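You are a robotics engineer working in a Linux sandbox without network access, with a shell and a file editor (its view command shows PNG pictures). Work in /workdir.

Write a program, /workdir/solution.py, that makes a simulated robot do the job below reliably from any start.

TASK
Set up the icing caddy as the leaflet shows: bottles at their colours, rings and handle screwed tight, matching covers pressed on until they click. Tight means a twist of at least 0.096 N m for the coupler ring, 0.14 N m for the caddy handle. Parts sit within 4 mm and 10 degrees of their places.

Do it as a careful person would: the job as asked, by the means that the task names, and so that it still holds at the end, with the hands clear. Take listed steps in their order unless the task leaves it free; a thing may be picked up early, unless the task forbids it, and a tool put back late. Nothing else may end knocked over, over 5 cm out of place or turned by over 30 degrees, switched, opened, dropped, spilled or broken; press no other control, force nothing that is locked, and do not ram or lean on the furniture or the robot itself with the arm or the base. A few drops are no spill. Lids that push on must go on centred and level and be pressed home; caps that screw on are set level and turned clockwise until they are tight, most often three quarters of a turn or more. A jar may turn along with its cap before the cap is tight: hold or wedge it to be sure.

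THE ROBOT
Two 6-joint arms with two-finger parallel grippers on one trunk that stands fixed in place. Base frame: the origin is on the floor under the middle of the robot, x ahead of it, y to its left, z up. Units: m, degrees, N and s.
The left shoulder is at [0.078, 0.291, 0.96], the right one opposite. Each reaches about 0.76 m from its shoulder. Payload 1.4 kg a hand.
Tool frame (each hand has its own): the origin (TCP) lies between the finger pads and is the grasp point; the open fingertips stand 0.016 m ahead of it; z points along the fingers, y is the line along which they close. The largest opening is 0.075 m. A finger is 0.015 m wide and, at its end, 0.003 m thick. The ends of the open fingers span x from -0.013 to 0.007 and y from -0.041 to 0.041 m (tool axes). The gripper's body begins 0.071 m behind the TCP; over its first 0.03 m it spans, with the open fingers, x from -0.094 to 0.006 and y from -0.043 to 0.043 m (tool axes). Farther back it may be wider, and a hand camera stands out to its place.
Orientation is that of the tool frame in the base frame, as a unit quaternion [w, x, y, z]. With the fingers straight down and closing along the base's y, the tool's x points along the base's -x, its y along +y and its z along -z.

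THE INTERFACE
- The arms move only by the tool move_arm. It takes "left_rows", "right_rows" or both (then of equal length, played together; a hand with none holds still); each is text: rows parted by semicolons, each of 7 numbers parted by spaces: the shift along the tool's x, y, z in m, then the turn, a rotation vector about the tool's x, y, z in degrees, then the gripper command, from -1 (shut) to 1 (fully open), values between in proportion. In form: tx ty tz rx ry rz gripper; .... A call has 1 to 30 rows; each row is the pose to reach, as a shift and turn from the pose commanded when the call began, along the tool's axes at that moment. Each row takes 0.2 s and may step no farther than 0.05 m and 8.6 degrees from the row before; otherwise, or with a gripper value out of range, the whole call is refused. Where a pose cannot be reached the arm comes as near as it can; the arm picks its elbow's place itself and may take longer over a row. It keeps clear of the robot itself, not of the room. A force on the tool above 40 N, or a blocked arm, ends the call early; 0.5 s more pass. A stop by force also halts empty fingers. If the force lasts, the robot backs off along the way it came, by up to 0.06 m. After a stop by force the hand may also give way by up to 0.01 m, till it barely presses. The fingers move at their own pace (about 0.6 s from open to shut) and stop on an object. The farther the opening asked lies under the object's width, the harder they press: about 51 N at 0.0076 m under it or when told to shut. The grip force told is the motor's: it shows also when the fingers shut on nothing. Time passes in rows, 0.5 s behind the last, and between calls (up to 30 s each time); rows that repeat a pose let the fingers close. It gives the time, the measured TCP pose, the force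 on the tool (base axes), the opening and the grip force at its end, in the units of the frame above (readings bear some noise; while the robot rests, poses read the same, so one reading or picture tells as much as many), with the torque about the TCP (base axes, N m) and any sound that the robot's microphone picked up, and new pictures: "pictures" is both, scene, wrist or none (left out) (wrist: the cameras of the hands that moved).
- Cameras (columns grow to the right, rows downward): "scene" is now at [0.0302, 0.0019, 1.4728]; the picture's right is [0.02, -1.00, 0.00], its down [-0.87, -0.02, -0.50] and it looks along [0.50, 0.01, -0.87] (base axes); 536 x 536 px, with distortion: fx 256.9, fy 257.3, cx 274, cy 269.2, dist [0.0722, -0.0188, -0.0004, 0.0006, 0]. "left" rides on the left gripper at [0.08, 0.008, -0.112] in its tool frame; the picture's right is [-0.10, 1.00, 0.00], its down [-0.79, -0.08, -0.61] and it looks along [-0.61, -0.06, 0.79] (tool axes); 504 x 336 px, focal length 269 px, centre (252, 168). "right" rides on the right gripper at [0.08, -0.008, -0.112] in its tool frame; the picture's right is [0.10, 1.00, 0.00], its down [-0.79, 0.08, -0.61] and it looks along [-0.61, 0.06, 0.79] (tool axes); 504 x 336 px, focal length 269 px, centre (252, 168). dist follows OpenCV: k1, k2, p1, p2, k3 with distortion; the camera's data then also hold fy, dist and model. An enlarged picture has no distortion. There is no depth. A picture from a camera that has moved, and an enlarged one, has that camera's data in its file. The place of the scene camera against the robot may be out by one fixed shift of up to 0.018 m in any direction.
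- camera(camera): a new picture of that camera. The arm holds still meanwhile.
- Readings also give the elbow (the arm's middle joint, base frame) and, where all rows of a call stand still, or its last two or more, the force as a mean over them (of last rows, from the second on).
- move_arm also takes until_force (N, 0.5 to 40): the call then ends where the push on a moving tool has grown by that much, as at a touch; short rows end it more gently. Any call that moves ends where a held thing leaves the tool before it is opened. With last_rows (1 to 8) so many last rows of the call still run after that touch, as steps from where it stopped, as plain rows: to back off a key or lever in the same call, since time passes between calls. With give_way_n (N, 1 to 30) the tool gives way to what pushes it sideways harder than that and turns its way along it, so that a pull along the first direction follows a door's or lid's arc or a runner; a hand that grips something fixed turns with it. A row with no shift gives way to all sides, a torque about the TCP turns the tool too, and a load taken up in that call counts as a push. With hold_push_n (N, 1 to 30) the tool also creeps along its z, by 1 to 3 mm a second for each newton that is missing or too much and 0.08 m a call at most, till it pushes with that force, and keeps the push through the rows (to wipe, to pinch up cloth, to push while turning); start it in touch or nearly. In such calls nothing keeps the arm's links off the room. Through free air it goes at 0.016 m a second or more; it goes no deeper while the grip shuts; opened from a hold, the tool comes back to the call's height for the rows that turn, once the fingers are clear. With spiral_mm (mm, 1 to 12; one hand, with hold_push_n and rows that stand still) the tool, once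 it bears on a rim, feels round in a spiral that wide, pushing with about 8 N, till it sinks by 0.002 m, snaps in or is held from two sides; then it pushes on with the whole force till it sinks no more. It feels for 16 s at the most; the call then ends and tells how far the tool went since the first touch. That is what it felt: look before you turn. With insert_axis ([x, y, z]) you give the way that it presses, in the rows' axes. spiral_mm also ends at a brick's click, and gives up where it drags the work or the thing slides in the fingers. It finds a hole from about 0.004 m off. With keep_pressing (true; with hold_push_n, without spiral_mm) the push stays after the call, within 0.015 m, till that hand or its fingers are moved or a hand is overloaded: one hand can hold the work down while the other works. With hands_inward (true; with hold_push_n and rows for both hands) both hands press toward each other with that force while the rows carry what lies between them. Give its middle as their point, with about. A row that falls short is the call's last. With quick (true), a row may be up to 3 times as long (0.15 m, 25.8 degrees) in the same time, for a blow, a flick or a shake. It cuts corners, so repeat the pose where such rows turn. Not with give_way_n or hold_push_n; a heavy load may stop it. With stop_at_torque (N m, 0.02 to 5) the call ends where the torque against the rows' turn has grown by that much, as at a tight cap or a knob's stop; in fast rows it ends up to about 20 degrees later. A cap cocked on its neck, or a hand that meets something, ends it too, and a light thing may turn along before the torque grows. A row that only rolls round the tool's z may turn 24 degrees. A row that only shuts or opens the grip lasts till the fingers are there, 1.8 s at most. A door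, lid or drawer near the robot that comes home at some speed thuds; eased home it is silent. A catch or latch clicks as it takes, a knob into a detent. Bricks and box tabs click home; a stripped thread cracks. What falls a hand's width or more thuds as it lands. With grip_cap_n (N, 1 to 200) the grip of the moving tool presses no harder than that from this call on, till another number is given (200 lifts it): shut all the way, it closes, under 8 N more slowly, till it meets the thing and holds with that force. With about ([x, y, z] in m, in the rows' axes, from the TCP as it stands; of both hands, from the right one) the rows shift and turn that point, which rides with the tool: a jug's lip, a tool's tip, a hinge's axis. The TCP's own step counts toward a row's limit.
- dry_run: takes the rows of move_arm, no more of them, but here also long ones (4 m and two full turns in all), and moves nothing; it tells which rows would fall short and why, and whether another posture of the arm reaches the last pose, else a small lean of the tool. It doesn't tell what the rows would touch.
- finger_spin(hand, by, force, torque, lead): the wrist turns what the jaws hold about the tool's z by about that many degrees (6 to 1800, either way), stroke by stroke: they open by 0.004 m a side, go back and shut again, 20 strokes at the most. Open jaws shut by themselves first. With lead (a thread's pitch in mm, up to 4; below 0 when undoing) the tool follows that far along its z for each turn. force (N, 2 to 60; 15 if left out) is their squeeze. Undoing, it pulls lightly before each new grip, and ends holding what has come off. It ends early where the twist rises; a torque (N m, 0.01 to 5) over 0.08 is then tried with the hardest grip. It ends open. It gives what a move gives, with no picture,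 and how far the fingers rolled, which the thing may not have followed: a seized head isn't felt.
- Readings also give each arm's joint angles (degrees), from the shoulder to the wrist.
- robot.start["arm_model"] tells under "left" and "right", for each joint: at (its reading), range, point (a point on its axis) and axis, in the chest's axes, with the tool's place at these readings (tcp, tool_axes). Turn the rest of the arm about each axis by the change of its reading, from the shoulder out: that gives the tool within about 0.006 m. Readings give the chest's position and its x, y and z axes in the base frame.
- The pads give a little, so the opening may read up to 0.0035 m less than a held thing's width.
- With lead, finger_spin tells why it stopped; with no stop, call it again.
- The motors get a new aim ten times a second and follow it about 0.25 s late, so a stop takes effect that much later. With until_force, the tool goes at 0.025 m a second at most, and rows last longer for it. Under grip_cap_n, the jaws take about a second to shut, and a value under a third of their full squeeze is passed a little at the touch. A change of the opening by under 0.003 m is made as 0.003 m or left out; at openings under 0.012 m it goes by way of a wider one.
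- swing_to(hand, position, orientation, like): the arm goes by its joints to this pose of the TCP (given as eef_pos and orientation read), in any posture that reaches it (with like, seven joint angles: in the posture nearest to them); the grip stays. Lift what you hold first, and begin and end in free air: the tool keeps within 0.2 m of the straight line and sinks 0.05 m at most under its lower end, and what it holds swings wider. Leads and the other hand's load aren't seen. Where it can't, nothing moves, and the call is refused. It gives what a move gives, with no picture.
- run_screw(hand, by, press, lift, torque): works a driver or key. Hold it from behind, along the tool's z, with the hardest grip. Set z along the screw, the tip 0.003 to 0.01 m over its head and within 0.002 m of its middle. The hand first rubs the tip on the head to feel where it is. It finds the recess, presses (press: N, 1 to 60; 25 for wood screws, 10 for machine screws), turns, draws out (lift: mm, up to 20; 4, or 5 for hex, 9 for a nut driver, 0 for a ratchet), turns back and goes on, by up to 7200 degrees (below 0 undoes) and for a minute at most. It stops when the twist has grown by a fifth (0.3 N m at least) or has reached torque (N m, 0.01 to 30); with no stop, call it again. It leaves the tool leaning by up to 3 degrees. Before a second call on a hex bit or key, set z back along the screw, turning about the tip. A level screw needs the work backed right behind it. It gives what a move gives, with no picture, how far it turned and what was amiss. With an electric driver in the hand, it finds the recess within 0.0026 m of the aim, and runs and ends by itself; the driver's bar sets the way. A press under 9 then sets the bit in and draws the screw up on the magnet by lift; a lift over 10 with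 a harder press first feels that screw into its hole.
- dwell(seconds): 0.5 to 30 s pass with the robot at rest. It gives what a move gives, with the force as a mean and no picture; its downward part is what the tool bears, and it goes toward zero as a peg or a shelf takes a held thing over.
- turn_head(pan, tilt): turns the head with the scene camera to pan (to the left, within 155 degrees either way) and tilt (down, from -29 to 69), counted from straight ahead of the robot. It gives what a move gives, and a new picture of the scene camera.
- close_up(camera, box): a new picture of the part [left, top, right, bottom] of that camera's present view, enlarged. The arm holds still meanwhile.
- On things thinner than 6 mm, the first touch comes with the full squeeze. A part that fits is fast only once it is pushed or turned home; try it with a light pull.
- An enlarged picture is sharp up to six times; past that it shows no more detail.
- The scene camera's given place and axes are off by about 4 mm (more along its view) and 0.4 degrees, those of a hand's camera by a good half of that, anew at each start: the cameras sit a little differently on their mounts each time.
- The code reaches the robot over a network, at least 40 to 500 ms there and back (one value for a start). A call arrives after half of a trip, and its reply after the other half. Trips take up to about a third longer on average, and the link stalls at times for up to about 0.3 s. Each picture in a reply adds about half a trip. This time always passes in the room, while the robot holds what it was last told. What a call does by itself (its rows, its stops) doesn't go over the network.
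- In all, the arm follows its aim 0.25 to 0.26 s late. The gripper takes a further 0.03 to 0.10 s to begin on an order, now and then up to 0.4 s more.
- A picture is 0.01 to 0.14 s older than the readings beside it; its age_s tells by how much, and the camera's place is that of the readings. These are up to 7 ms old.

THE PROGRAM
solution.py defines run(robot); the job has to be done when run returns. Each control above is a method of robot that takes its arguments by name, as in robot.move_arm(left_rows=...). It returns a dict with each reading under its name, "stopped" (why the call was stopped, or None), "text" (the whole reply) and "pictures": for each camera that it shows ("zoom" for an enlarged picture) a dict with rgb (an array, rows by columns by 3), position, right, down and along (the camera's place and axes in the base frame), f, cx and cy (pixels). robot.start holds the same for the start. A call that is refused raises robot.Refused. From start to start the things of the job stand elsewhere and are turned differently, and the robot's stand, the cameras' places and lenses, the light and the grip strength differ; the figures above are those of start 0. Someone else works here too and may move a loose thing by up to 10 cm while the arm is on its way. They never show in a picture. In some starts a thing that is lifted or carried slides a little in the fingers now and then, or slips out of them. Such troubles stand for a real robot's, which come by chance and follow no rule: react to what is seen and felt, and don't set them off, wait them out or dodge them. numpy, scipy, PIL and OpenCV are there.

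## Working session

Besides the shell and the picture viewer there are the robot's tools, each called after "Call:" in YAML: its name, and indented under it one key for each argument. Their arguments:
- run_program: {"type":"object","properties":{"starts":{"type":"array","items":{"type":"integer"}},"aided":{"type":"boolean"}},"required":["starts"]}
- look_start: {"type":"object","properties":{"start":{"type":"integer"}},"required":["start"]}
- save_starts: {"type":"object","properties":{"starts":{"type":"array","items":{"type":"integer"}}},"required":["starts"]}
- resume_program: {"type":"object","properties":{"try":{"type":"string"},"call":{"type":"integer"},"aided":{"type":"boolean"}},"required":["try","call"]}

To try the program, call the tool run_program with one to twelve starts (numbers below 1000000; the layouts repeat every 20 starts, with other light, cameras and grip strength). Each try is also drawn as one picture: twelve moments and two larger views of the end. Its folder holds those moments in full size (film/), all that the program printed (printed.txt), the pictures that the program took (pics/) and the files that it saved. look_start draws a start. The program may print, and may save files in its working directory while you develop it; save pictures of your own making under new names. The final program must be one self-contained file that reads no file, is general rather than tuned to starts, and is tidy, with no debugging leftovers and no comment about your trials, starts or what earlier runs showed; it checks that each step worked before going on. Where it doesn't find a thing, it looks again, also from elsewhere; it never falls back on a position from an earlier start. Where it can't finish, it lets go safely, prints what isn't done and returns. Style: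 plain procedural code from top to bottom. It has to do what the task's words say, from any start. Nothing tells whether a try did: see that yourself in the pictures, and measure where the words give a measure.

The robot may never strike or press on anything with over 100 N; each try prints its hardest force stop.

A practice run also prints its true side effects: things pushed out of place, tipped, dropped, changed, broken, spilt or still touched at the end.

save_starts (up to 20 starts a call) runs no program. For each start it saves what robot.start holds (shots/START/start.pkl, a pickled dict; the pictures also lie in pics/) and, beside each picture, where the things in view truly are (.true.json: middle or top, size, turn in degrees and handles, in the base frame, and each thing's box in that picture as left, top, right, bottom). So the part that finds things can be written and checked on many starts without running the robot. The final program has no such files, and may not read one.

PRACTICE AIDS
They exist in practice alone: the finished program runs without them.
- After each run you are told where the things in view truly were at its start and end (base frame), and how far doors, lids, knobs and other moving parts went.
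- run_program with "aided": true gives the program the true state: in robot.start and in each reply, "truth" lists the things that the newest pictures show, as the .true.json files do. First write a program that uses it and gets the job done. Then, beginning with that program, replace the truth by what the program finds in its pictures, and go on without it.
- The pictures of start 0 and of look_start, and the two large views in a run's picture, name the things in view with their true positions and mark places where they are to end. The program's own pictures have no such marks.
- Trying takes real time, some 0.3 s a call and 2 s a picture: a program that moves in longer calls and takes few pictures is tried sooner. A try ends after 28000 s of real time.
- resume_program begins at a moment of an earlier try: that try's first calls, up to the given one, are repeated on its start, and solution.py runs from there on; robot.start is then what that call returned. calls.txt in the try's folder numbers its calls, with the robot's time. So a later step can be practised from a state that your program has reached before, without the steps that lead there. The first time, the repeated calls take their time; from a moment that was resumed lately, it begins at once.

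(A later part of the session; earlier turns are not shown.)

```bash
cd /workdir && cat my/src/f_room.py my/src/g_look.py
```

```text
# ---------------------------------------------------------------- clearance and routes

PARKED = np.array([-20, -15, 75, 70, 90, 0]) * DEG
FINGER_SKIN = np.vstack([piece.skin for piece in FINGER])
PALM_SKIN = np.vstack([piece.skin for piece in PALM] + [CAMERA_SKIN])
FAR = 30 * MM


def thing(kind, shape, frame=None, colour=None):
    return Record(kind=kind, shape=shape, pose=frame, colour=colour, seat=None, fast=False, perched=False,
                  failed=[], shoves=[], tries=0, rises=0)


def name(part):
    return f"{part.colour} {part.kind}" if part.colour else part.kind


def everything(*but):
    """All things that stand still, but for the given ones."""
    held = [arm.held for arm in state.arms]
    return [one for one in state.fixtures + state.parts
            if one.pose is not None and not any(one is other for other in held + list(but))]


def gaps(points, things, floor=True):
    """How far each point (poses by points by 3) stays from the table and the things, up to FAR."""
    out = np.minimum(points[..., 2] - state.table, FAR) if floor else np.full(points.shape[:2], FAR)
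    low, high = points.min(1) - FAR, points.max(1) + FAR
    for one in things:
        corners = apply(one.pose, one.shape.corners)
        first, last = corners.min(0), corners.max(0)
        rows = np.flatnonzero(((low < last) & (high > first)).all(1))
        row, column = np.nonzero((abs(points[rows] - (first + last) / 2) < (last - first) / 2 + FAR).all(2))
        near = rows[row], column
        for planes in placed(one.shape.hulls, one.pose):
            out[near] = np.minimum(out[near], (points[near] @ planes[:, :3].T + planes[:, 3]).max(1))
    return out


def finger_frames(opening):
    return [pose((0, side * opening / 2, 0), np.diag([1, side, 1])) for side in (1, -1)]


def hand_skin(opening):
    return np.vstack([apply(frame, FINGER_SKIN) for frame in finger_frames(opening)] + [PALM_SKIN])


def hand_hulls(arm):
    tool = tool_of(arm)
    fingers = [placed([piece.planes for piece in FINGER], tool @ frame) for frame in finger_frames(arm.width)]
    return fingers[0] + fingers[1] + placed([piece.planes for piece in PALM[:2]], tool)


def hand_room(tools, opening, things, floor=True):
    """The hand's clearance at each tool pose; its far parts count as a little thicker than they are."""
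    skin = hand_skin(opening)
    return np.concatenate([(gaps(apply(tools[k:k + 200], skin), things, floor) - 0.02 * norm(skin)).min(1)
                           for k in range(0, len(tools), 200)] + [np.zeros(0)])


def wrist_skin(sign, joints):
    swing, bend = -sign * joints[:, 0], joints[:, 1:4].sum(1)
    ahead, out = in_plane(swing, bend), in_plane(swing, bend - np.pi / 2)
    middle = links(sign, joints)[2] + WRIST * ahead
    return apply(pose(middle, np.stack([ahead, np.cross(out, ahead), out], -1)), WRIST_SKIN)


def arm_room(arm, joints, things):
    """The clearance of the wrist from the things, and of the hand from the upper arm and the robot's body."""
    shoulder, elbow, end, tool = links(arm.sign, joints - arm.model[:6])
    hand = apply(tool, np.array([CAMERA_PLACE, [0, 0, 0], [-TOOL_OFFSET, 0, -TOOL_LENGTH]]))
    way = unit(elbow - shoulder)[:, None]
    share = np.clip(((hand - shoulder[:, None]) * way).sum(2, keepdims=True), -0.1, UPPER_ARM)
    from_arm = norm(hand - shoulder[:, None] - share * way)[:, :2].min(1) - 0.085
    x, y, z = np.concatenate([hand, end[:, None]], 1).T
    from_body = np.maximum(x - 0.205, np.minimum(arm.sign * y - 0.2, z - 0.935)).min(0)
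    from_things = gaps(wrist_skin(arm.sign, joints) + arm.model[18:], things).min(1) - 8 * MM
    return np.min([from_arm, from_body, from_things], axis=0)


def room_at(arm, joints, things):
    tools = shifted(forward(arm.sign, joints), arm.model[18:])
    room = np.minimum(hand_room(tools, arm.width, things), arm_room(arm, joints, things))
    if arm.held:
        room = np.minimum(room, gaps(apply(tools @ arm.grip, arm.held.shape.skin), things).min(1))
    return room


def route(arm, goal):
    """Joint waypoints to the goal that keep clear of everything, by the shortest of many detours."""
    ends, things, random = np.array([joints_of(arm), goal]), everything(), np.random.default_rng(0)
    end_room, end_tips = room_at(arm, ends, things), forward(arm.sign, ends)[:, :3, 3]

    def slack(joints):
        away = norm(forward(arm.sign, joints)[:, None, :3, 3] - end_tips)
        return room_at(arm, joints, things) - np.minimum((end_room - 1 * MM + 0.15 * away).min(1), 20 * MM)

    def allowed(joints):
        return ((joints > JOINT_RANGE[0] + 8 * DEG) & (joints < JOINT_RANGE[1] - 8 * DEG)).all(-1)

    def climb(joints, count):
        """Small steps that take the hand up and out of a tight spot."""
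        steps = joints + 7 * DEG * unit(random.normal(size=(150, 6)))
        step = steps[(forward(arm.sign, steps)[:, 2, 3] + 10 * np.minimum(slack(steps), 0) + allowed(steps)).argmax()]
        return [joints] + climb(step, count - 1) if count else [joints]

    best, best_slack = None, -8 * MM
    for count in (0, 4, 8):
        out, back = (climb(end, count) for end in ends)
        detours = [[]]
        for share in np.linspace(0.05, 1, 12):
            for high in (PARKED, PARKED + np.array([0, 0, -10, -40, 0, 0]) * DEG):
                first, second = (end + share * (high - end) * [0, 1, 1, 1, 0.3, 0.3] for end in (out[-1], back[-1]))
                detours += [[first], [second], [(first + second) / 2], [first, second]]
        detours += [[via + random.normal(0, 6 * DEG, 6) for via in vias] for vias in detours[1:] * 2]
        paths = [np.array(out + vias + back[::-1]) for vias in detours if all(map(allowed, vias))]
        for path in sorted(paths, key=lambda path: norm(np.diff(path, axis=0)).sum()):
            least = slack(subdivide(arm.sign, path, 0.3)).min()
            if least > best_slack:
                best, best_slack = path[1:], least
            if least >= 0:
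                return best
        if best_slack > -4 * MM:
            break
    if best is None:
        raise Trouble("no free way for the arm")
    return best


def travel(arm, goal, fade=True):
    arm.trim = np.zeros(3)
    if not arm.synced:
        resync(arm)
    if not follow(arm, subdivide(arm.sign, np.vstack([joints_of(arm), route(arm, goal)]), 0.6), fade=fade):
        raise Trouble(f"the {arm.side} arm was stopped on its way")


def other_than(arm):
    return state.arms[arm is state.arms[0]]


def park(arm):
    if abs(joints_of(arm) - PARKED).max() > 8 * DEG:
        travel(arm, PARKED, fade=False)


# ---------------------------------------------------------------- looking, and learning the arms' errors

def zoom_box(lens, frame, point, half):
    """The part of a camera's view that holds a ball round the point."""
    local = apply(inverse(frame), point)
    size = np.array(lens["rgb"].shape[1::-1])
    centre = local[:2] / local[2] * lens["f"] + [lens["cx"], lens["cy"]]
    reach = np.clip(half * lens["f"] * norm(local) / local[2] ** 2, size.min() / 12, size.min() / 2) * size / size.min()
    centre = np.clip(centre, reach, size - reach)
    return [int(value) for value in np.r_[centre - reach, centre + reach]]


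def head_look(point, half):
    box = zoom_box(state.head, state.head_error @ camera_pose(state.head), point, half)
    data = state.robot.close_up(camera="scene", box=box)["pictures"]["zoom"]
    blockers = sum(map(hand_hulls, state.arms), [])
    return make_picture(data, state.head_error @ camera_pose(data), "scene", blockers)


def hand_look(arm, point, half):
    box = zoom_box(arm.lens, true_camera(arm, arm.motors, arm.model), point, half)
    data = state.robot.close_up(camera=arm.side, box=box)["pictures"]["zoom"]
    arm.motors = solve(arm.sign, camera_pose(data) @ inverse(arm.mount))[0]
    return make_picture(data, true_camera(arm, arm.motors, arm.model), arm.side, hand_hulls(arm))


def hulls_of(things):
    return sum((placed(one.shape.hulls, one.pose) for one in things), [])


def level(frame):
    return pose(frame[:3, 3], turn(between(frame[:3, 2], UP)) @ frame[:3, :3])


def find_caddy():
    """Finds the caddy with the head camera, and sets that camera's pose right by it."""
    for pan in (0, 15, -15):
        state.head = state.robot.turn_head(pan=pan, tilt=55)["pictures"]["scene"]
        state.head_error = np.eye(4)
        wide = head_look(np.array([0.5, 0.5 * np.tan(pan * DEG), 0.8]), 0.3)
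        frames = [pose((x, y, 0.8), turn(UP * yaw * DEG)) for x in np.arange(0.3, 0.75, 0.1)
                  for y in np.arange(-0.3, 0.35, 0.1) for yaw in range(-32, 33, 4)]
        fits = [fit([wide], CADDY, frame, doubt(20, 1)) for frame in best_scans(wide, CADDY, frames, 0.06, 4, 2)]
        found = max(fits, key=lambda one: one.support)
        found = fit([head_look(found.pivot, 0.12)], CADDY, found.pose, doubt(10, 1))
        if found.support > 0.5:
            state.caddy.pose = level(found.pose)
            state.head_error = state.caddy.pose @ inverse(found.pose)
            state.table = found.pose[2, 3] - CADDY_HEIGHT - TRAY_HEIGHT
            return
    raise Trouble("the caddy was not found")


def views_of(arm, target, count):
    """Joint angles, as unlike as may be, from which the hand camera sees all round the target."""
    low, high = np.array([[-15, -20, 45, -20, 32, -95], [75, 55, 125, 75, 148, 95]]) * DEG
    joints = np.random.default_rng(1).uniform(low, high, (80000, 6))
    tools = forward(arm.sign, joints)
    cameras = tools @ arm.mount
    x, y, z = apply(inverse(cameras), target[None])[:, 0].T
    in_view = (abs(x / z) < 0.4) & (abs(y / z + 0.18) < 0.18) & (abs(z - 0.32) < 0.1)
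    from_above = unit(cameras[:, :3, 3] - target)[:, 2] > 0.5
    joints = joints[in_view & from_above & (tools[:, 2, 3] > target[2] + 0.17)]
    joints = joints[room_at(arm, joints, everything()) > 20 * MM]
    chosen = [joints[norm(joints - np.median(joints, axis=0)).argmin()]] if len(joints) else []
    while len(chosen) < min(count, len(joints)):
        chosen.append(joints[norm((joints[:, None] - np.array(chosen)) * [2, 1.5, 1.5, 1, 1, 1]).min(1).argmax()])
    return chosen


def learn(arm):
    """Fits the arm's error model to all its sightings of the caddy."""
    motors, seen, expected, weights = (np.array(column) for column in zip(*arm.sightings))

    def misfit(scaled):
        error = expected[:, 0] @ inverse(true_camera(arm, motors, scaled * MODEL_DOUBT)) @ expected[:, 1]
        change = np.column_stack([(error - seen)[:, :3, 3], turn_vector(error[:, :3, :3] @ seen[:, :3, :3].mT)])
        return np.r_[(weights @ change[..., None]).ravel(), scaled]

    arm.model = least_squares(misfit, arm.model / MODEL_DOUBT, loss="soft_l1", f_scale=2).x * MODEL_DOUBT


def sight_caddy(arm):
    caddy = state.caddy.pose
    picture = hand_look(arm, caddy[:3, 3], 0.12 if arm.sightings else 0.16)
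    eye, look = picture.pose[:3, 3], unit(caddy[:3, 3] - picture.pose[:3, 3])
    frames = [turned(caddy, look * roll * DEG, eye) for roll in range(-8, 9, 2)]
    others = screens(state.caddy)
    fits = [fit([picture], CADDY, frame, doubt(20, 5), 6 * MM, others, frame[:3, 3])
            for frame in best_scans(picture, CADDY, frames, 0.05, 2, 4) + [caddy]]
    found = max(fits, key=lambda one: one.support)
    if found.support > 0.45 and found.count > 120:
        weights = inverse(np.linalg.cholesky(found.doubt + doubt(0.3, 0.05)))
        arm.sightings.append((arm.motors, found.pose, [picture.pose, caddy], weights))
        learn(arm)
        note_white(picture)


def calibrate(arm):
    arm.sightings = []
    views = views_of(arm, state.caddy.pose[:3, 3], 18)
    while views and len(arm.sightings) < 12:
        nearest = norm(np.array(views[:12 - len(arm.sightings)]) - joints_of(arm)).argmin() if arm.sightings else 0
        travel(arm, views.pop(nearest))
        sight_caddy(arm)
    park(arm)
    if len(arm.sightings) < 6:
        raise Trouble(f"the {arm.side} hand's camera does not find the caddy")
```

```bash
cd /workdir && cat my/src/h_find.py
```

```text
# ---------------------------------------------------------------- finding the things on the table

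COLOURS = ("red", "yellow", "green", "blue")
# Hue and its spread in degrees, the range of saturation, the range of brightness against the tray's.
PAINTS = {"red": (0, 14, 0.42, 1, 0.2, 9), "yellow": (50, 14, 0.53, 1, 0.2, 9), "green": (130, 35, 0.27, 1, 0.2, 9),
          "blue": (212, 25, 0.4, 1, 0.2, 9), "handle": (6, 15, 0.15, 0.7, 0, 1.25), "brush": (0, 181, -1, 0.3, 0, 0.65),
          "ring": (0, 181, -1, 2, 0, 0.8), "tip": (0, 181, -1, 2, 0, 9)}
# The tilts in degrees at which a part comes to rest.
RESTS = {"bottle": (0, 52, 64, 77, 90), "handle": (0, 82, 87, 93), "cover": (0, 90, 180), "ring": (0, 90, 180),
         "brush": (0, 90), "tip": (0, 108)}
TWO_FACED = ("ring", "cover")
FOUND = 0.38


def over(fixture, points, inset):
    local = apply(inverse(fixture.pose), points)
    return (abs(local[..., :2]) < fixture.shape.corners.max(0)[:2] - inset).all(-1)


def ground(points, inset=0):
    """The height of what lies under the points: the table, the tray or the caddy."""
    return state.table + TRAY_HEIGHT * over(state.tray, points, inset) + CADDY_HEIGHT * over(state.caddy, points, inset)


def settle(shape, frame, way=UP):
    """Moves the frame along the given way till the shape rests on the ground."""
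    for _ in range(2):
        points = apply(frame, shape.edges[:, :3])
        under = ground(frame[:3, 3]) if abs(frame[2, 2]) > 0.995 else ground(points, 3 * MM)
        frame = shifted(frame, way / way[2] * (under - points[:, 2]).max())
    return frame


def silhouette(picture, pieces, frame, grow=0):
    mask = np.zeros(picture.lab.shape[:2], np.uint8)
    for piece in pieces:
        pixels = np.clip(project(picture, apply(frame, piece)) - 0.5, -9000, 9000)
        cv2.fillConvexPoly(mask, cv2.convexHull(np.int32(pixels * 16)), 1, shift=4)
    return (cv2.dilate if grow > 0 else cv2.erode)(mask, np.ones((3, 3)), iterations=abs(grow)) > 0


def note_white(picture):
    """Takes the tray's grey as the measure of this camera's colours."""
    bare = silhouette(picture, TRAY.pieces, state.tray.pose) & ~silhouette(picture, CADDY.pieces, state.caddy.pose)
    if bare.mean() > 0.04:
        state.white[picture.camera] = np.median(picture.rgb[bare], axis=0)


def painted(picture, paint):
    centre, spread, dull, vivid, dark, bright = PAINTS[paint]
    white = state.white.get(picture.camera, state.white["scene"])
    hue, saturation, value = cv2.split(cv2.cvtColor(picture.rgb / white, cv2.COLOR_RGB2HSV))
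    return ((abs((hue - centre + 180) % 360 - 180) < spread) & (dull < saturation) & (saturation < vivid)
            & (dark < value) & (value < bright))


def find_tray(picture):
    """Finds the tray under the caddy, and with it the brush's holder and the handle's peg."""
    centre = state.caddy.pose[:3, 3] - UP * CADDY_HEIGHT
    frames = [pose(centre, turn(UP * yaw * DEG)) for yaw in np.arange(-12, 12.1, 0.5)]
    frame = best_scans(picture, TRAY, frames, 0.08, 1)[0]
    state.tray.pose = fit([picture], TRAY, frame, doubt([5, 5, 0.01], [0.01, 0.01, 1])).pose
    state.holder.pose, state.peg.pose = state.tray.pose @ pose([HOLDER_PLACE, PEG_PLACE])


def find_fixtures():
    """Finds the tray and the leaflet, and reads the colour of each socket's label."""
    caddy = state.caddy.pose
    wide = head_look(apply(caddy, [0.15, 0, 0]), 0.42)
    find_tray(wide)
    frames = [pose((caddy[0, 3] + x, caddy[1, 3], state.table), turn(UP * yaw * DEG) @ turn([0, 30 * DEG, 0]))
              for x in (0.2, 0.24, 0.28) for yaw in range(-20, 21)]
    fits = [fit([wide], LEAFLET, frame, doubt([20, 20, 1], [0.1, 2, 3]), 6 * MM, pivot=frame[:3, 3])
            for frame in best_scans(wide, LEAFLET, frames, 0.08, 6)]
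    state.leaflet.pose = max(fits, key=lambda one: one.support).pose
    note_white(wide)
    shares = [sample(painted(wide, colour).astype(np.float32), project(wide, apply(caddy, LABELS))) for colour in COLOURS]
    state.sockets = dict(zip(COLOURS, SOCKETS[linear_sum_assignment(shares, maximize=True)[1]]))


def rest_axes(kind):
    """The ways in which a part may stand or lie."""
    count = int(150 * SHAPES[kind].size ** 0.5)
    axes = []
    for tilt in RESTS[kind]:
        rolls = range(0, 90, 15) if kind == "bottle" and not tilt else (0,)
        axes += [turn(UP * azimuth) @ turn([0, tilt * DEG, 0]) @ turn(UP * roll * DEG) for roll in rolls
                 for azimuth in np.linspace(0, 2 * np.pi, count if tilt % 180 else 1, endpoint=False)]
    return np.array(axes)


def rest_doubt(part, frame, shift):
    """How far a part at rest may be from where it is expected. A round part has no spin to find."""
    upright = abs(frame[2, 2]) > 0.999
    tilt = 0.3 if upright else shift
    return (doubt([shift, shift, 1 if upright else shift / 3], 0)
            + doubt(0, [tilt, tilt, 8 if part.kind == "bottle" else 0.1], frame[:3, :3]))


def screens(*but):
    """What may hide a part; the tray is lowered a little so that it does not hide the foot of what stands on it."""
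    return (hulls_of([one for one in everything(*but) if one.kind not in ("tray", "stand", "peg")])
            + placed(TRAY.hulls, shifted(state.tray.pose, -2.5 * MM * UP)))


def judge(picture, part, frame, shift=8):
    """Fits the part to the picture, starting at the frame, and marks it for its edges and its paint."""
    shape, eye = part.shape, picture.pose[:3, 3]
    found = fit([picture], shape, frame, rest_doubt(part, frame, shift), 5 * MM, screens(part))
    found.pose = settle(shape, found.pose, found.pivot - eye)
    found.seen = found.count / len(outline(shape, found.pose, eye))
    misses = sum(kind == part.kind and norm(point - found.pivot) < 12 * MM for kind, point in state.misses)
    found.mark = found.support * min(found.seen / 0.6, 1) * 0.8 ** misses
    if part.kind == "tip":
        found.mark *= np.interp(abs(tilt_of(found.pose) / DEG - np.array(RESTS["tip"])).min(), [2, 6], [1, 0.8])
    if part.kind == "ring" and tilt_of(found.pose) > 45 * DEG:
        found.mark *= 0.85
    if part.colour or part.kind == "handle":
        mask, body = painted(picture, part.colour or part.kind), silhouette(picture, shape.pieces[:1], found.pose)
        halo = silhouette(picture, shape.pieces, found.pose, 7) & ~silhouette(picture, shape.pieces, found.pose, 3)
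        found.mark *= min(mask[body].sum() / (0.6 * body.sum() + 1), 1) * (1 - mask[halo].sum() / (halo.sum() + 1))
    return found


def flipped(part, frame):
    return frame @ pose(2 * part.shape.middle, turn([np.pi, 0, 0]))


def either_way(picture, part, found, margin):
    """A ring or a cover looks much the same from both ends; the other way round must be better by the margin."""
    if part.kind in TWO_FACED:
        other = judge(picture, part, flipped(part, found.pose))
        return other if other.mark > found.mark + margin else found
    return found


def unexplained(picture, part):
    """The pixels that no known thing accounts for."""
    taken = np.zeros(picture.lab.shape[:2], bool)
    for one in everything(part):
        if one.kind not in ("tray", "stand", "holder") and (one.kind, part.kind) != ("leaflet", "bottle"):
            taken |= silhouette(picture, one.shape.pieces, one.pose, 2)
    rim = np.zeros(taken.shape, np.uint8)
    for pixel in visible_edges(picture, TRAY, state.tray.pose, [])[1]:
        cv2.circle(rim, pixel.astype(int), 3, 1, -1)
    return ~taken & (rim == 0)


def guesses(picture, part, spots, radius):
    """Scores and frames of the part's best outlines round each of the spots."""
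    shape, eye = part.shape, picture.pose[:3, 3]
    free = unexplained(picture, part)
    mask = painted(picture, part.colour or part.kind) & free
    near_paint = cv2.dilate(mask.astype(np.float32), np.ones((5, 5))) if part.kind != "ring" else 1
    field = edge_field(picture, 1.5) * np.float32(free * (0.35 + 0.65 * near_paint))[..., None]
    axes, results = rest_axes(part.kind), []
    for spot in spots:
        scale = picture.f / norm(spot - eye)
        left, top = np.maximum(project(picture, spot + UP * shape.size / 2) - radius * scale, 0).astype(int)
        area = mask[top:, left:][:int(2 * radius * scale), :int(2 * radius * scale)].sum() / scale ** 2
        if area < min(0.45 * shape.size, 0.025 if part.colour else 0.011) ** 2:
            continue
        frames = pose(spot - axes @ shape.middle, axes)
        frames[:, 2, 3] += ground(spot) - apply(frames, shape.corners)[..., 2].min(1)
        results += [scan(picture, field, shape, frame, radius) for frame in frames]
    return [(score, picture, frame) for score, frame in results]


def search(part, pictures):
    """Looks for a part all over the table, leaving out what is known to be something else."""
    spots = np.mgrid[-0.24:0.34:0.08, -0.36:0.37:0.08, -0.03:0:1].reshape(3, -1).T + state.caddy.pose[:3, 3]
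    offsets = np.array([abs(project(picture, spots) / picture.lab.shape[1::-1] - 0.5).max(1) for picture in pictures])
    results = []
    for index, picture in enumerate(pictures):
        results += guesses(picture, part, spots[(offsets.argmin(0) == index) & (offsets[index] < 0.55)], 0.045)
    best, tried = Record(mark=0), np.full((1, 6), np.inf)
    for _, picture, frame in sorted(results, key=lambda r: -r[0]):
        middle = apply(frame, part.shape.middle)
        key = np.r_[middle / part.shape.size * 3, frame[:3, 2] * 5]
        on_table = (abs(apply(inverse(state.tray.pose), middle)[:2]) < [0.27, 0.38]).all()
        if on_table and len(tried) <= 24 and norm(tried - key).min() > 1:
            tried = np.vstack([tried, key])
            found = judge(picture, part, settle(part.shape, frame, middle - picture.pose[:3, 3]))
            if found.mark > 0.7 * best.mark:
                best = max(best, either_way(picture, part, found, 0), key=lambda one: one.mark)
    return best


def track_caddy(picture, screen=()):
    """Follows the caddy, with all that sits in it, if it has been pushed."""
    before, others = state.caddy.pose, screens(state.caddy) + list(screen)
    prior = doubt([5, 5, 0.01], [0.01, 0.01, 3])
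    found = fit([picture], CADDY, before, prior, 5 * MM, others)
    if found.support < 0.45:
        frames = best_scans(picture, CADDY, [before @ pose(axes=turn(UP * yaw * DEG)) for yaw in range(-30, 31, 3)], 0.11, 3)
        found = max([found] + [fit([picture], CADDY, frame, prior) for frame in frames], key=lambda one: one.support)
    say("  caddy", round(found.support, 2), found.count, (found.pose - before)[:3, 3] / MM, round(turn_vector(found.pose[:3, :3] @ before[:3, :3].T)[2] / DEG, 2))
    if found.support > 0.45:
        state.caddy.pose, change = found.pose, found.pose @ inverse(before)
        for part in state.parts:
            if part.seat:
                part.pose, part.seat.pose = change @ part.pose, change @ part.seat.pose


def tiles():
    return [state.caddy.pose[:3, 3] + [x, y, 0] for x in (-0.12, 0.16) for y in (-0.27, 0, 0.27)]


def survey():
    """Checks in the head camera that each loose part is where it was, and looks for those that are not."""
    for arm in state.arms:
        park(arm)
    before = state.caddy.pose[:3, 3]
    track_caddy(head_look(before, 0.15))
    if norm(state.caddy.pose[:3, 3] - before) > 5 * MM:
        find_tray(head_look(before + [0.15, 0, 0], 0.42))
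    picture_of = functools.cache(lambda index: head_look(tiles()[index], 0.2))
    missing = []
    for part in state.parts:
        if part.seat or part.perched:
            continue
        if part.pose is None:
            missing.append((part, None))
            continue
        picture = picture_of(norm(tiles() - apply(part.pose, part.shape.middle)).argmin())
        found = either_way(picture, part, judge(picture, part, part.pose), 0.12)
        if found.mark > FOUND:
            part.pose = found.pose
        else:
            say("check", name(part), round(found.mark, 2), round(found.seen, 2))
            missing.append((part, part.pose if found.mark > 0.2 or found.seen < 0.4 else None))
    for part, _ in missing:
        part.pose = None
    for part, faint in missing:
        found = search(part, [picture_of(index) for index in range(len(tiles()))])
        part.pose = found.pose if found.mark > FOUND + 0.1 * (faint is not None) else faint
        say("search", name(part), round(found.mark, 2), part.pose is not None and (part.pose[:3, 3], tilt_of(part.pose) // DEG))


def look_around(part):
    """Looks for a part with the hand cameras, from several places over the table."""
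    best = Record(mark=0)
    for spot in tiles():
        arm, other = state.arms if spot[1] > 0 else state.arms[::-1]
        for joints in views_of(arm, spot - UP * 30 * MM, 2):
            park(other)
            travel(arm, joints)
            best = max(best, search(part, [hand_look(arm, spot - UP * 30 * MM, 0.17)]), key=lambda one: one.mark)
            say("around", name(part), round(best.mark, 2))
            if best.mark > 0.6:
                return best.pose
    if best.mark < FOUND:
        raise Trouble(f"the {name(part)} was not found")
    return best.pose
```

```bash
cd /workdir && cat my/src/i_plan.py
```

```text
# ---------------------------------------------------------------- choosing grips

# Where a part is taken, in mm: height on its axis, width there, the pad's point that lies on the axis
# (ahead of the TCP); then the grip's cost, and whether it serves to fit the part or only to move it about.
HOLDS = {"brush": [(58, 9.6, 4, 0, True), (58, 9.6, 12.5, 1, True)],
         "bottle": [(50, 41, 5, 0, True), (62, 41, 8, 0.7, True), (35, 41, 4, 0.7, False),
                    (18, 41, 9, 2.5, False), (92, 28.4, 6, 3, False)],
         "tip": [(13.5, 23.6, 8, 0, True), (12, 23.6, 12, 1.5, True), (9, 24.5, 13.5, 2.5, False)],
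         "ring": [(10, 37.4, 10, 0, True)],
         "cover": [(27, 31, 3, 0, True), (27, 31, 8, 0.4, True), (27, 31, 12, 1.5, True),
                   (11, 31, 9, 2, False)],
         "handle": [(150, 30.6, 4, 0, True), (150, 30.6, 9, 0.7, True), (95, 15, 8, 0, False), (95, 15, 12, 1, False)]}
SPINS = pose(axes=turn(np.outer(np.arange(0, 360, 15) * DEG, UP)))
PLAY, SKEW_PLAY = 11 * MM, 12 * MM
LIFT = 35 * MM * UP
NEVER = 1e3


@functools.cache
def grips_for(kind):
    """The tool's poses in the part's frame; the fingers come at any angle in a plane through its axis."""
    shape, grips = SHAPES[kind], []

    def add(axes, height, width, depth, cost, fitting):
        tool = pose(UP * height * MM - axes @ [0.5 * MM, 0, depth * MM], axes)
        back = 32 * MM - apply(inverse(tool), shape.corners)[:, 2].min()
        grips.append(Record(tool=tool, width=width * MM, cost=cost, fitting=fitting, back=min(back, 0.11),
                            flat=kind == "bottle" and width > 40))

    for height, width, depth, cost, fitting in HOLDS[kind]:
        for angle in range(-160, 161, 10):
            awkward = min((abs(angle) - 35) ** 2 / 1000, 1.2) + 0.7 * (angle < 0)
            add(hand_axes(0, angle * DEG), height, width, depth, cost + awkward, fitting and abs(angle) <= 70)
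    if kind == "cover":
        for angle, spin, depth in itertools.product((90, -90), (0, 5, 10), (5, 11)):
            add(turn(UP * spin * DEG) @ turn([angle * DEG, 0, 0]), 20, 40, depth, 1 + depth / 10, False)
    itself = [thing(kind, shape, np.eye(4))]
    return [grip for grip in grips
            if gaps(apply(grip.tool[None], hand_skin(grip.width)), itself, floor=False).min() > -1.5 * MM]


def backed(tools, distance):
    return tools @ pose(-np.multiply.outer(distance, UP))


def stances(arm, grips, frame, onward, things=None):
    """The cost of each grip at each spin round a part; without things only reach and the ground count."""
    tools = frame @ SPINS @ np.array([grip.tool for grip in grips])[:, None]
    square = np.arange(len(SPINS)) % (len(SPINS) // 4) == 0
    downward = (tools[..., 2, 2] < -0.25) & (abs(tools[..., 2, 1]) < 0.55)
    rows, columns = np.nonzero(downward & np.array([square | (not grip.flat) for grip in grips]))
    here = tools[rows, columns]
    ways = np.stack([here, shifted(here, onward), backed(here, np.array([grip.back for grip in grips])[rows])])
    joints, margin = joints_for(arm, ways)
    margin = margin.min(0)
    cost = (2 * np.exp(-margin / (6 * DEG)) + 0.3 * (joints[0, :, 5] / (90 * DEG)) ** 2
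            + 0.5 * (joints[0, :, 4] / (60 * DEG) - 1.5) ** 2 + 4 * here[:, 2, 1] ** 2)
    room = np.where(margin > 3 * DEG, FAR, -FAR)
    widths = np.array([grip.width for grip in grips])[rows]
    for width in np.unique(widths):
        which = np.flatnonzero((widths == width) & (room > 0))
        skin = hand_skin(width + PLAY)
        heights = here[which, 2, :3] @ skin.T + here[which, 2, 3:] - 0.02 * norm(skin)
        over_ground = heights.min(1) - (ground(frame[:3, 3]) if things is None else state.table)
        room[which] = np.where(over_ground > 0, over_ground, -FAR)
        which = which[over_ground > 0]
        if things is not None and len(which):
            room[which] = things_room(arm, ways[:, which], joints[:, which], width + PLAY, things)
    costs = np.full(tools.shape[:2], NEVER)
    costs[rows, columns] = np.where(room > -5 * MM, cost + 2.5 * np.exp(-room / (2 * MM)), NEVER)
    return costs, tools


def things_room(arm, ways, joints, opening, things):
    """The clearance on the way in and out. Fixed things must stay clear; loose ones may be brushed at a cost."""
    loose = [one for one in things if one.kind in SHAPES and one.seat is None]
    fixed = [one for one in things if not any(one is other for other in loose)]
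    tools = np.concatenate([ways, pose((ways[:1, :, :3, 3] + ways[2:, :, :3, 3]) / 2, ways[0, :, :3, :3])])
    firm, soft = (hand_room(tools.reshape(-1, 4, 4), opening, group).reshape(4, -1).min(0) for group in (fixed, loose))
    firm = np.minimum(firm, arm_room(arm, joints.reshape(-1, 6), things).reshape(3, -1).min(0))
    return np.where(firm > 0.5 * MM, np.minimum(firm, soft), -FAR)


def free_frames(part, tilts=None):
    """Poses on free ground in which the part could be put down, standing or lying, or at the given tilts."""
    things = [one for one in everything(part) if one.kind != "tray"]
    grid = np.mgrid[-0.22:0.2:0.02, -0.33:0.34:0.02, 0:1].reshape(3, -1).T + state.caddy.pose[:3, 3]
    grid[:, 2] = ground(grid)
    frames = []
    for tilt in tilts or {"tip": (0, 108), "handle": (86.5,), "brush": (90,)}.get(part.kind, (0, 90)):
        radius = part.shape.size if tilt else part.shape.corners[:, 0].max()
        rim = in_plane(np.linspace(0, 2 * np.pi, 16), np.full(16, np.pi / 2))
        even = (ground(grid[:, None] + rim * (radius + 5 * MM)) == grid[:, 2:]).all(1)
        around = grid[:, None] + np.vstack([rim * radius, rim * (radius + 25 * MM), rim * radius / 2]) + UP * 10 * MM
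        room = np.where(even, gaps(around, things, floor=False).min(1), -1)
        for _ in range(8):
            spot = grid[(room - 0.02 * abs(grid[:, 0] - 0.36)).argmax()]
            if room.max() < -12 * MM:
                break
            room[norm(grid - spot) < 0.09] = -1
            for azimuth in range(0, 360, 30) if tilt else (0, 30, 60) if part.kind == "bottle" else (0,):
                axes = turn(UP * azimuth * DEG) @ turn([0, tilt * DEG, 0])
                frames.append(settle(part.shape, pose(spot - axes @ part.shape.middle, axes)))
    return frames


def free_turns(arm, grips, part, frame):
    """For each grip and spin, how far the hand can go clockwise round the part from there."""
    near = [Record(tool=grip.tool, width=grip.width + 3 * MM, back=5 * MM, flat=False) for grip in grips]
    free = stances(arm, near, frame, 5 * MM * UP, everything(part))[0] < 2.2
    steps = np.cumprod([np.roll(free, k, axis=1) for k in range(len(SPINS))], axis=0).sum(0)
    return (steps - 1) * 2 * np.pi / len(SPINS)


def view_room(arm, tools, point):
    """How far the hand and the forearm stay from the head camera's line of sight to the point."""
    eye = (state.head_error @ camera_pose(state.head))[:3, 3]
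    elbow, end = links(arm.sign, joints_for(arm, tools)[0])[1:3]
    forearm = np.linspace(elbow, end, 8, axis=1) + arm.model[18:]
    wrist = apply(tools, np.array([[-TOOL_OFFSET, 0, -TOOL_LENGTH]]))
    hand, limb = (norm(np.cross(points - eye, unit(point - eye))).min(1)
                  for points in (apply(tools, hand_skin(30 * MM)), np.concatenate([forearm, wrist], 1)))
    return np.minimum(hand, limb - 50 * MM)


def taking_costs(arm, grips, frame, things):
    """As stances, where a part lies. A lying part may also be taken askew: the fingers turn it straight."""
    results = [stances(arm, grips, frame, LIFT, things)]
    if 60 * DEG < tilt_of(frame) < 120 * DEG:
        wide = [Record(**{**vars(grip), "width": grip.width + SKEW_PLAY}) for grip in grips]
        for skew in (-22 * DEG, 22 * DEG):
            pivot = apply(frame, UP * np.median([grip.tool[2, 3] for grip in grips]))
            costs, tools = stances(arm, wide, turned(frame, UP * skew, pivot), LIFT, things)
            results.append((costs + 3, tools))
    return [np.concatenate(column, axis=1) for column in zip(*results)]


def fitting_costs(arm, grips, part, seat):
    """As stances, at the seat. The handle's foot has to stay in sight of the head camera."""
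    costs, tools = stances(arm, grips, seat.pose, seat.lift * UP, everything(part))
    costs[[not grip.fitting for grip in grips]] = NEVER
    if part.kind == "handle":
        room = view_room(arm, tools[costs < NEVER], apply(seat.pose, UP * 20 * MM))
        costs[costs < NEVER] += np.where(room > 18 * MM, 0, NEVER)
    return costs, tools


def failures(part, arm, grip):
    return sum(side == arm.side and tool[:3, 2] @ grip.tool[:3, 2] > 0.95 for side, tool in part.failed)


def plan(part, seat):
    """The first leg of the cheapest way to the seat, with stops on the table where the grip has to change, if any."""
    grips, things = grips_for(part.kind), everything(part)
    frames, exact = [part.pose, seat.pose], [True, True]

    def rate(index):
        results = [taking_costs(arm, grips, part.pose, things) if index == 0 else
                   fitting_costs(arm, grips, part, seat) if index == 1 else
                   stances(arm, grips, frames[index], LIFT, things if exact[index] else None) for arm in state.arms]
        return np.array([costs for costs, _ in results]), results[0][1]

    rated = [rate(0), rate(1)]
    if rated[1][0].min() >= NEVER:
        raise Trouble(f"there is no room to fit the {name(part)}")
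    penalty = np.array([3 + grip.cost + 1.5 * failures(part, arm, grip) for arm in state.arms for grip in grips])
    while True:
        best = np.array([costs.min(2).ravel() for costs, _ in rated], np.float32)
        legs = np.array([(row + penalty + best).min(1) for row in best])
        total, before = dijkstra(legs, indices=1, return_predecessors=True)
        path = [0]
        while path[-1] != 1:
            path.append(before[path[-1]])
        rough = [index for index in path if not exact[index]]
        if len(frames) == 2 and total[0] > 8 and (more := free_frames(part)):
            frames, exact = frames + more, exact + [False] * len(more)
            rated += [rate(index) for index in range(2, len(frames))]
        elif total[0] >= NEVER:
            return None
        elif rough:
            exact[rough[0]] = True
            rated[rough[0]] = rate(rough[0])
        else:
            break
    side, index = divmod((best[0] + penalty + best[path[1]]).argmin(), len(grips))
    pick, put = (rated[k][1][index, rated[k][0][side, index].argmin()] for k in path[:2])
    say("PLAN", name(part), state.arms[side].side, round(np.arctan2(grips[index].tool[0, 2], -grips[index].tool[2, 2]) / DEG), round(total[0], 1), len(path) - 1, joints_for(state.arms[side], pick)[0] // DEG, joints_for(state.arms[side], put)[0] // DEG)
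    askew = rated[0][0][side, index].argmin() >= len(SPINS)
    return Record(arm=state.arms[side], grip=grips[index], pick=pick, put=put, frame=frames[path[1]],
                  last=path[1] == 1, play=SKEW_PLAY * askew)


def present_grip(arm):
    return Record(tool=inverse(arm.grip), width=arm.hold.width, back=arm.hold.back, flat=arm.hold.flat)


def spare_place(arm):
    """The tool's pose and the part's, for putting the held part down as it lies in the fingers, at worst aslant."""
    grips = [present_grip(arm)]
    for tilts in (None, (70, 110), (45, 135), (20, 0, 180)):
        frames = free_frames(arm.held, tilts)
        for drop in np.array([0, 5, 10, 20]) * MM:
            raised = sorted((shifted(frame, UP * drop) for frame in frames),
                            key=lambda frame: stances(arm, grips, frame, LIFT)[0].min())
            for frame in raised[:20]:
                costs, tools = stances(arm, grips, frame, LIFT, everything())
                if costs.min() < 6:
                    return tools[0, costs.argmin()], frame
    raise Trouble(f"there is no place to put the {name(arm.held)} down")


PUSHERS = [Record(tool=backed(pose(axes=hand_axes(0, tilt * DEG) @ turn(UP * roll * DEG)), 16 * MM),
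                  width=0, back=45 * MM, flat=False) for tilt in range(10, 61, 5) for roll in range(-40, 41, 20)]


def pushed(part, shift):
    """Where a push takes a part; a lying tip rolls round its point."""
    across = np.cross(UP, part.pose[:3, 2])
    sideways = shift @ across * (part.kind == "tip")
    rolled = turned(part.pose, -UP * np.arctan(sideways / (35 * MM)), apply(part.pose, UP * 54 * MM))
    return shifted(rolled, shift - sideways * across)


def ease_at(part, frame):
    """What it would cost to take the part if it lay there, flat on a side; with no grip, how far off it is."""
    axis, across = frame[:3, 2], np.cross(UP, frame[:3, 2])
    if norm(across) > 0.5:
        frame = pose(frame[:3, 3], np.column_stack([np.cross(unit(across), axis), unit(across), axis]))
    frame, grips = settle(part.shape, frame), grips_for(part.kind)
    cost = min(taking_costs(arm, grips, frame, everything(part))[0].min() for arm in state.arms)
    return min(cost, 8) + 30 * abs(norm([frame[0, 3] - 0.06, abs(frame[1, 3]) - 0.3]) - 0.42)


def best_shove(part):
    """The arm, the hand's stance and the push that bring a part to where it is easier to take."""
    things, skin, middle = everything(part), apply(part.pose, part.shape.skin), apply(part.pose, part.shape.middle)
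    point = middle + UP * (np.clip(middle[2] - ground(middle), 12 * MM, 18 * MM) + ground(middle) - middle[2])
    run_up, options = 18 * MM, []
    for way in in_plane(np.arange(0, 360, 30) * DEG, np.full(12, np.pi / 2)):
        start = pose(point + way * (((skin - middle) @ way).min() - run_up))
        # A part that could roll off is pushed lengthwise; a bottle crosswise, so that it falls on a side.
        crosswise = abs(way @ np.cross(UP, part.pose[:3, 2])) * {"bottle": -1, "tip": 0}.get(part.kind, 1)
        worst = 0
        for length in np.array([25, 50, 75]) * MM:
            end = pushed(part, way * length)
            on_table = (abs((inverse(state.tray.pose) @ end)[:2, 3]) < [0.26, 0.35]).all()
            if not on_table or gaps(apply(end[None], part.shape.skin) + UP * 3 * MM, things, floor=False).min() < 0:
                break
            push = way * (length + run_up)
            rated = [stances(arm, PUSHERS, start, push, things) for arm in state.arms]
            worst, tools = np.maximum(worst, [costs for costs, _ in rated]), rated[0][1]
            for side, index, spin in zip(*np.nonzero(worst < NEVER)):
                way_in = backed(tools[index, spin], np.array([0, 15, 30]) * MM)
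                if hand_room(way_in, 20 * MM, [part], floor=False).min() < 3 * MM:
                    worst[side, index, spin] = NEVER
            if worst.min() >= NEVER:
                break
            side, index, spin = np.unravel_index(worst.argmin(), worst.shape)
            cost = worst.min() + ease_at(part, end) + 2 * crosswise
            cost += 2 * sum(way @ earlier > 0.8 for earlier in part.shoves)
            options.append((cost, state.arms[side], PUSHERS[index], tools[index, spin], push))
    if not options:
        raise Trouble(f"neither a grip nor a push reaches the {name(part)}")
    say("SHOVE", name(part), [(round(o[0], 1), o[1].side, (o[4] / MM).round()[:2].tolist()) for o in sorted(options, key=lambda o: o[0])[:4]])
    return min(options, key=lambda option: option[0])[1:]
```

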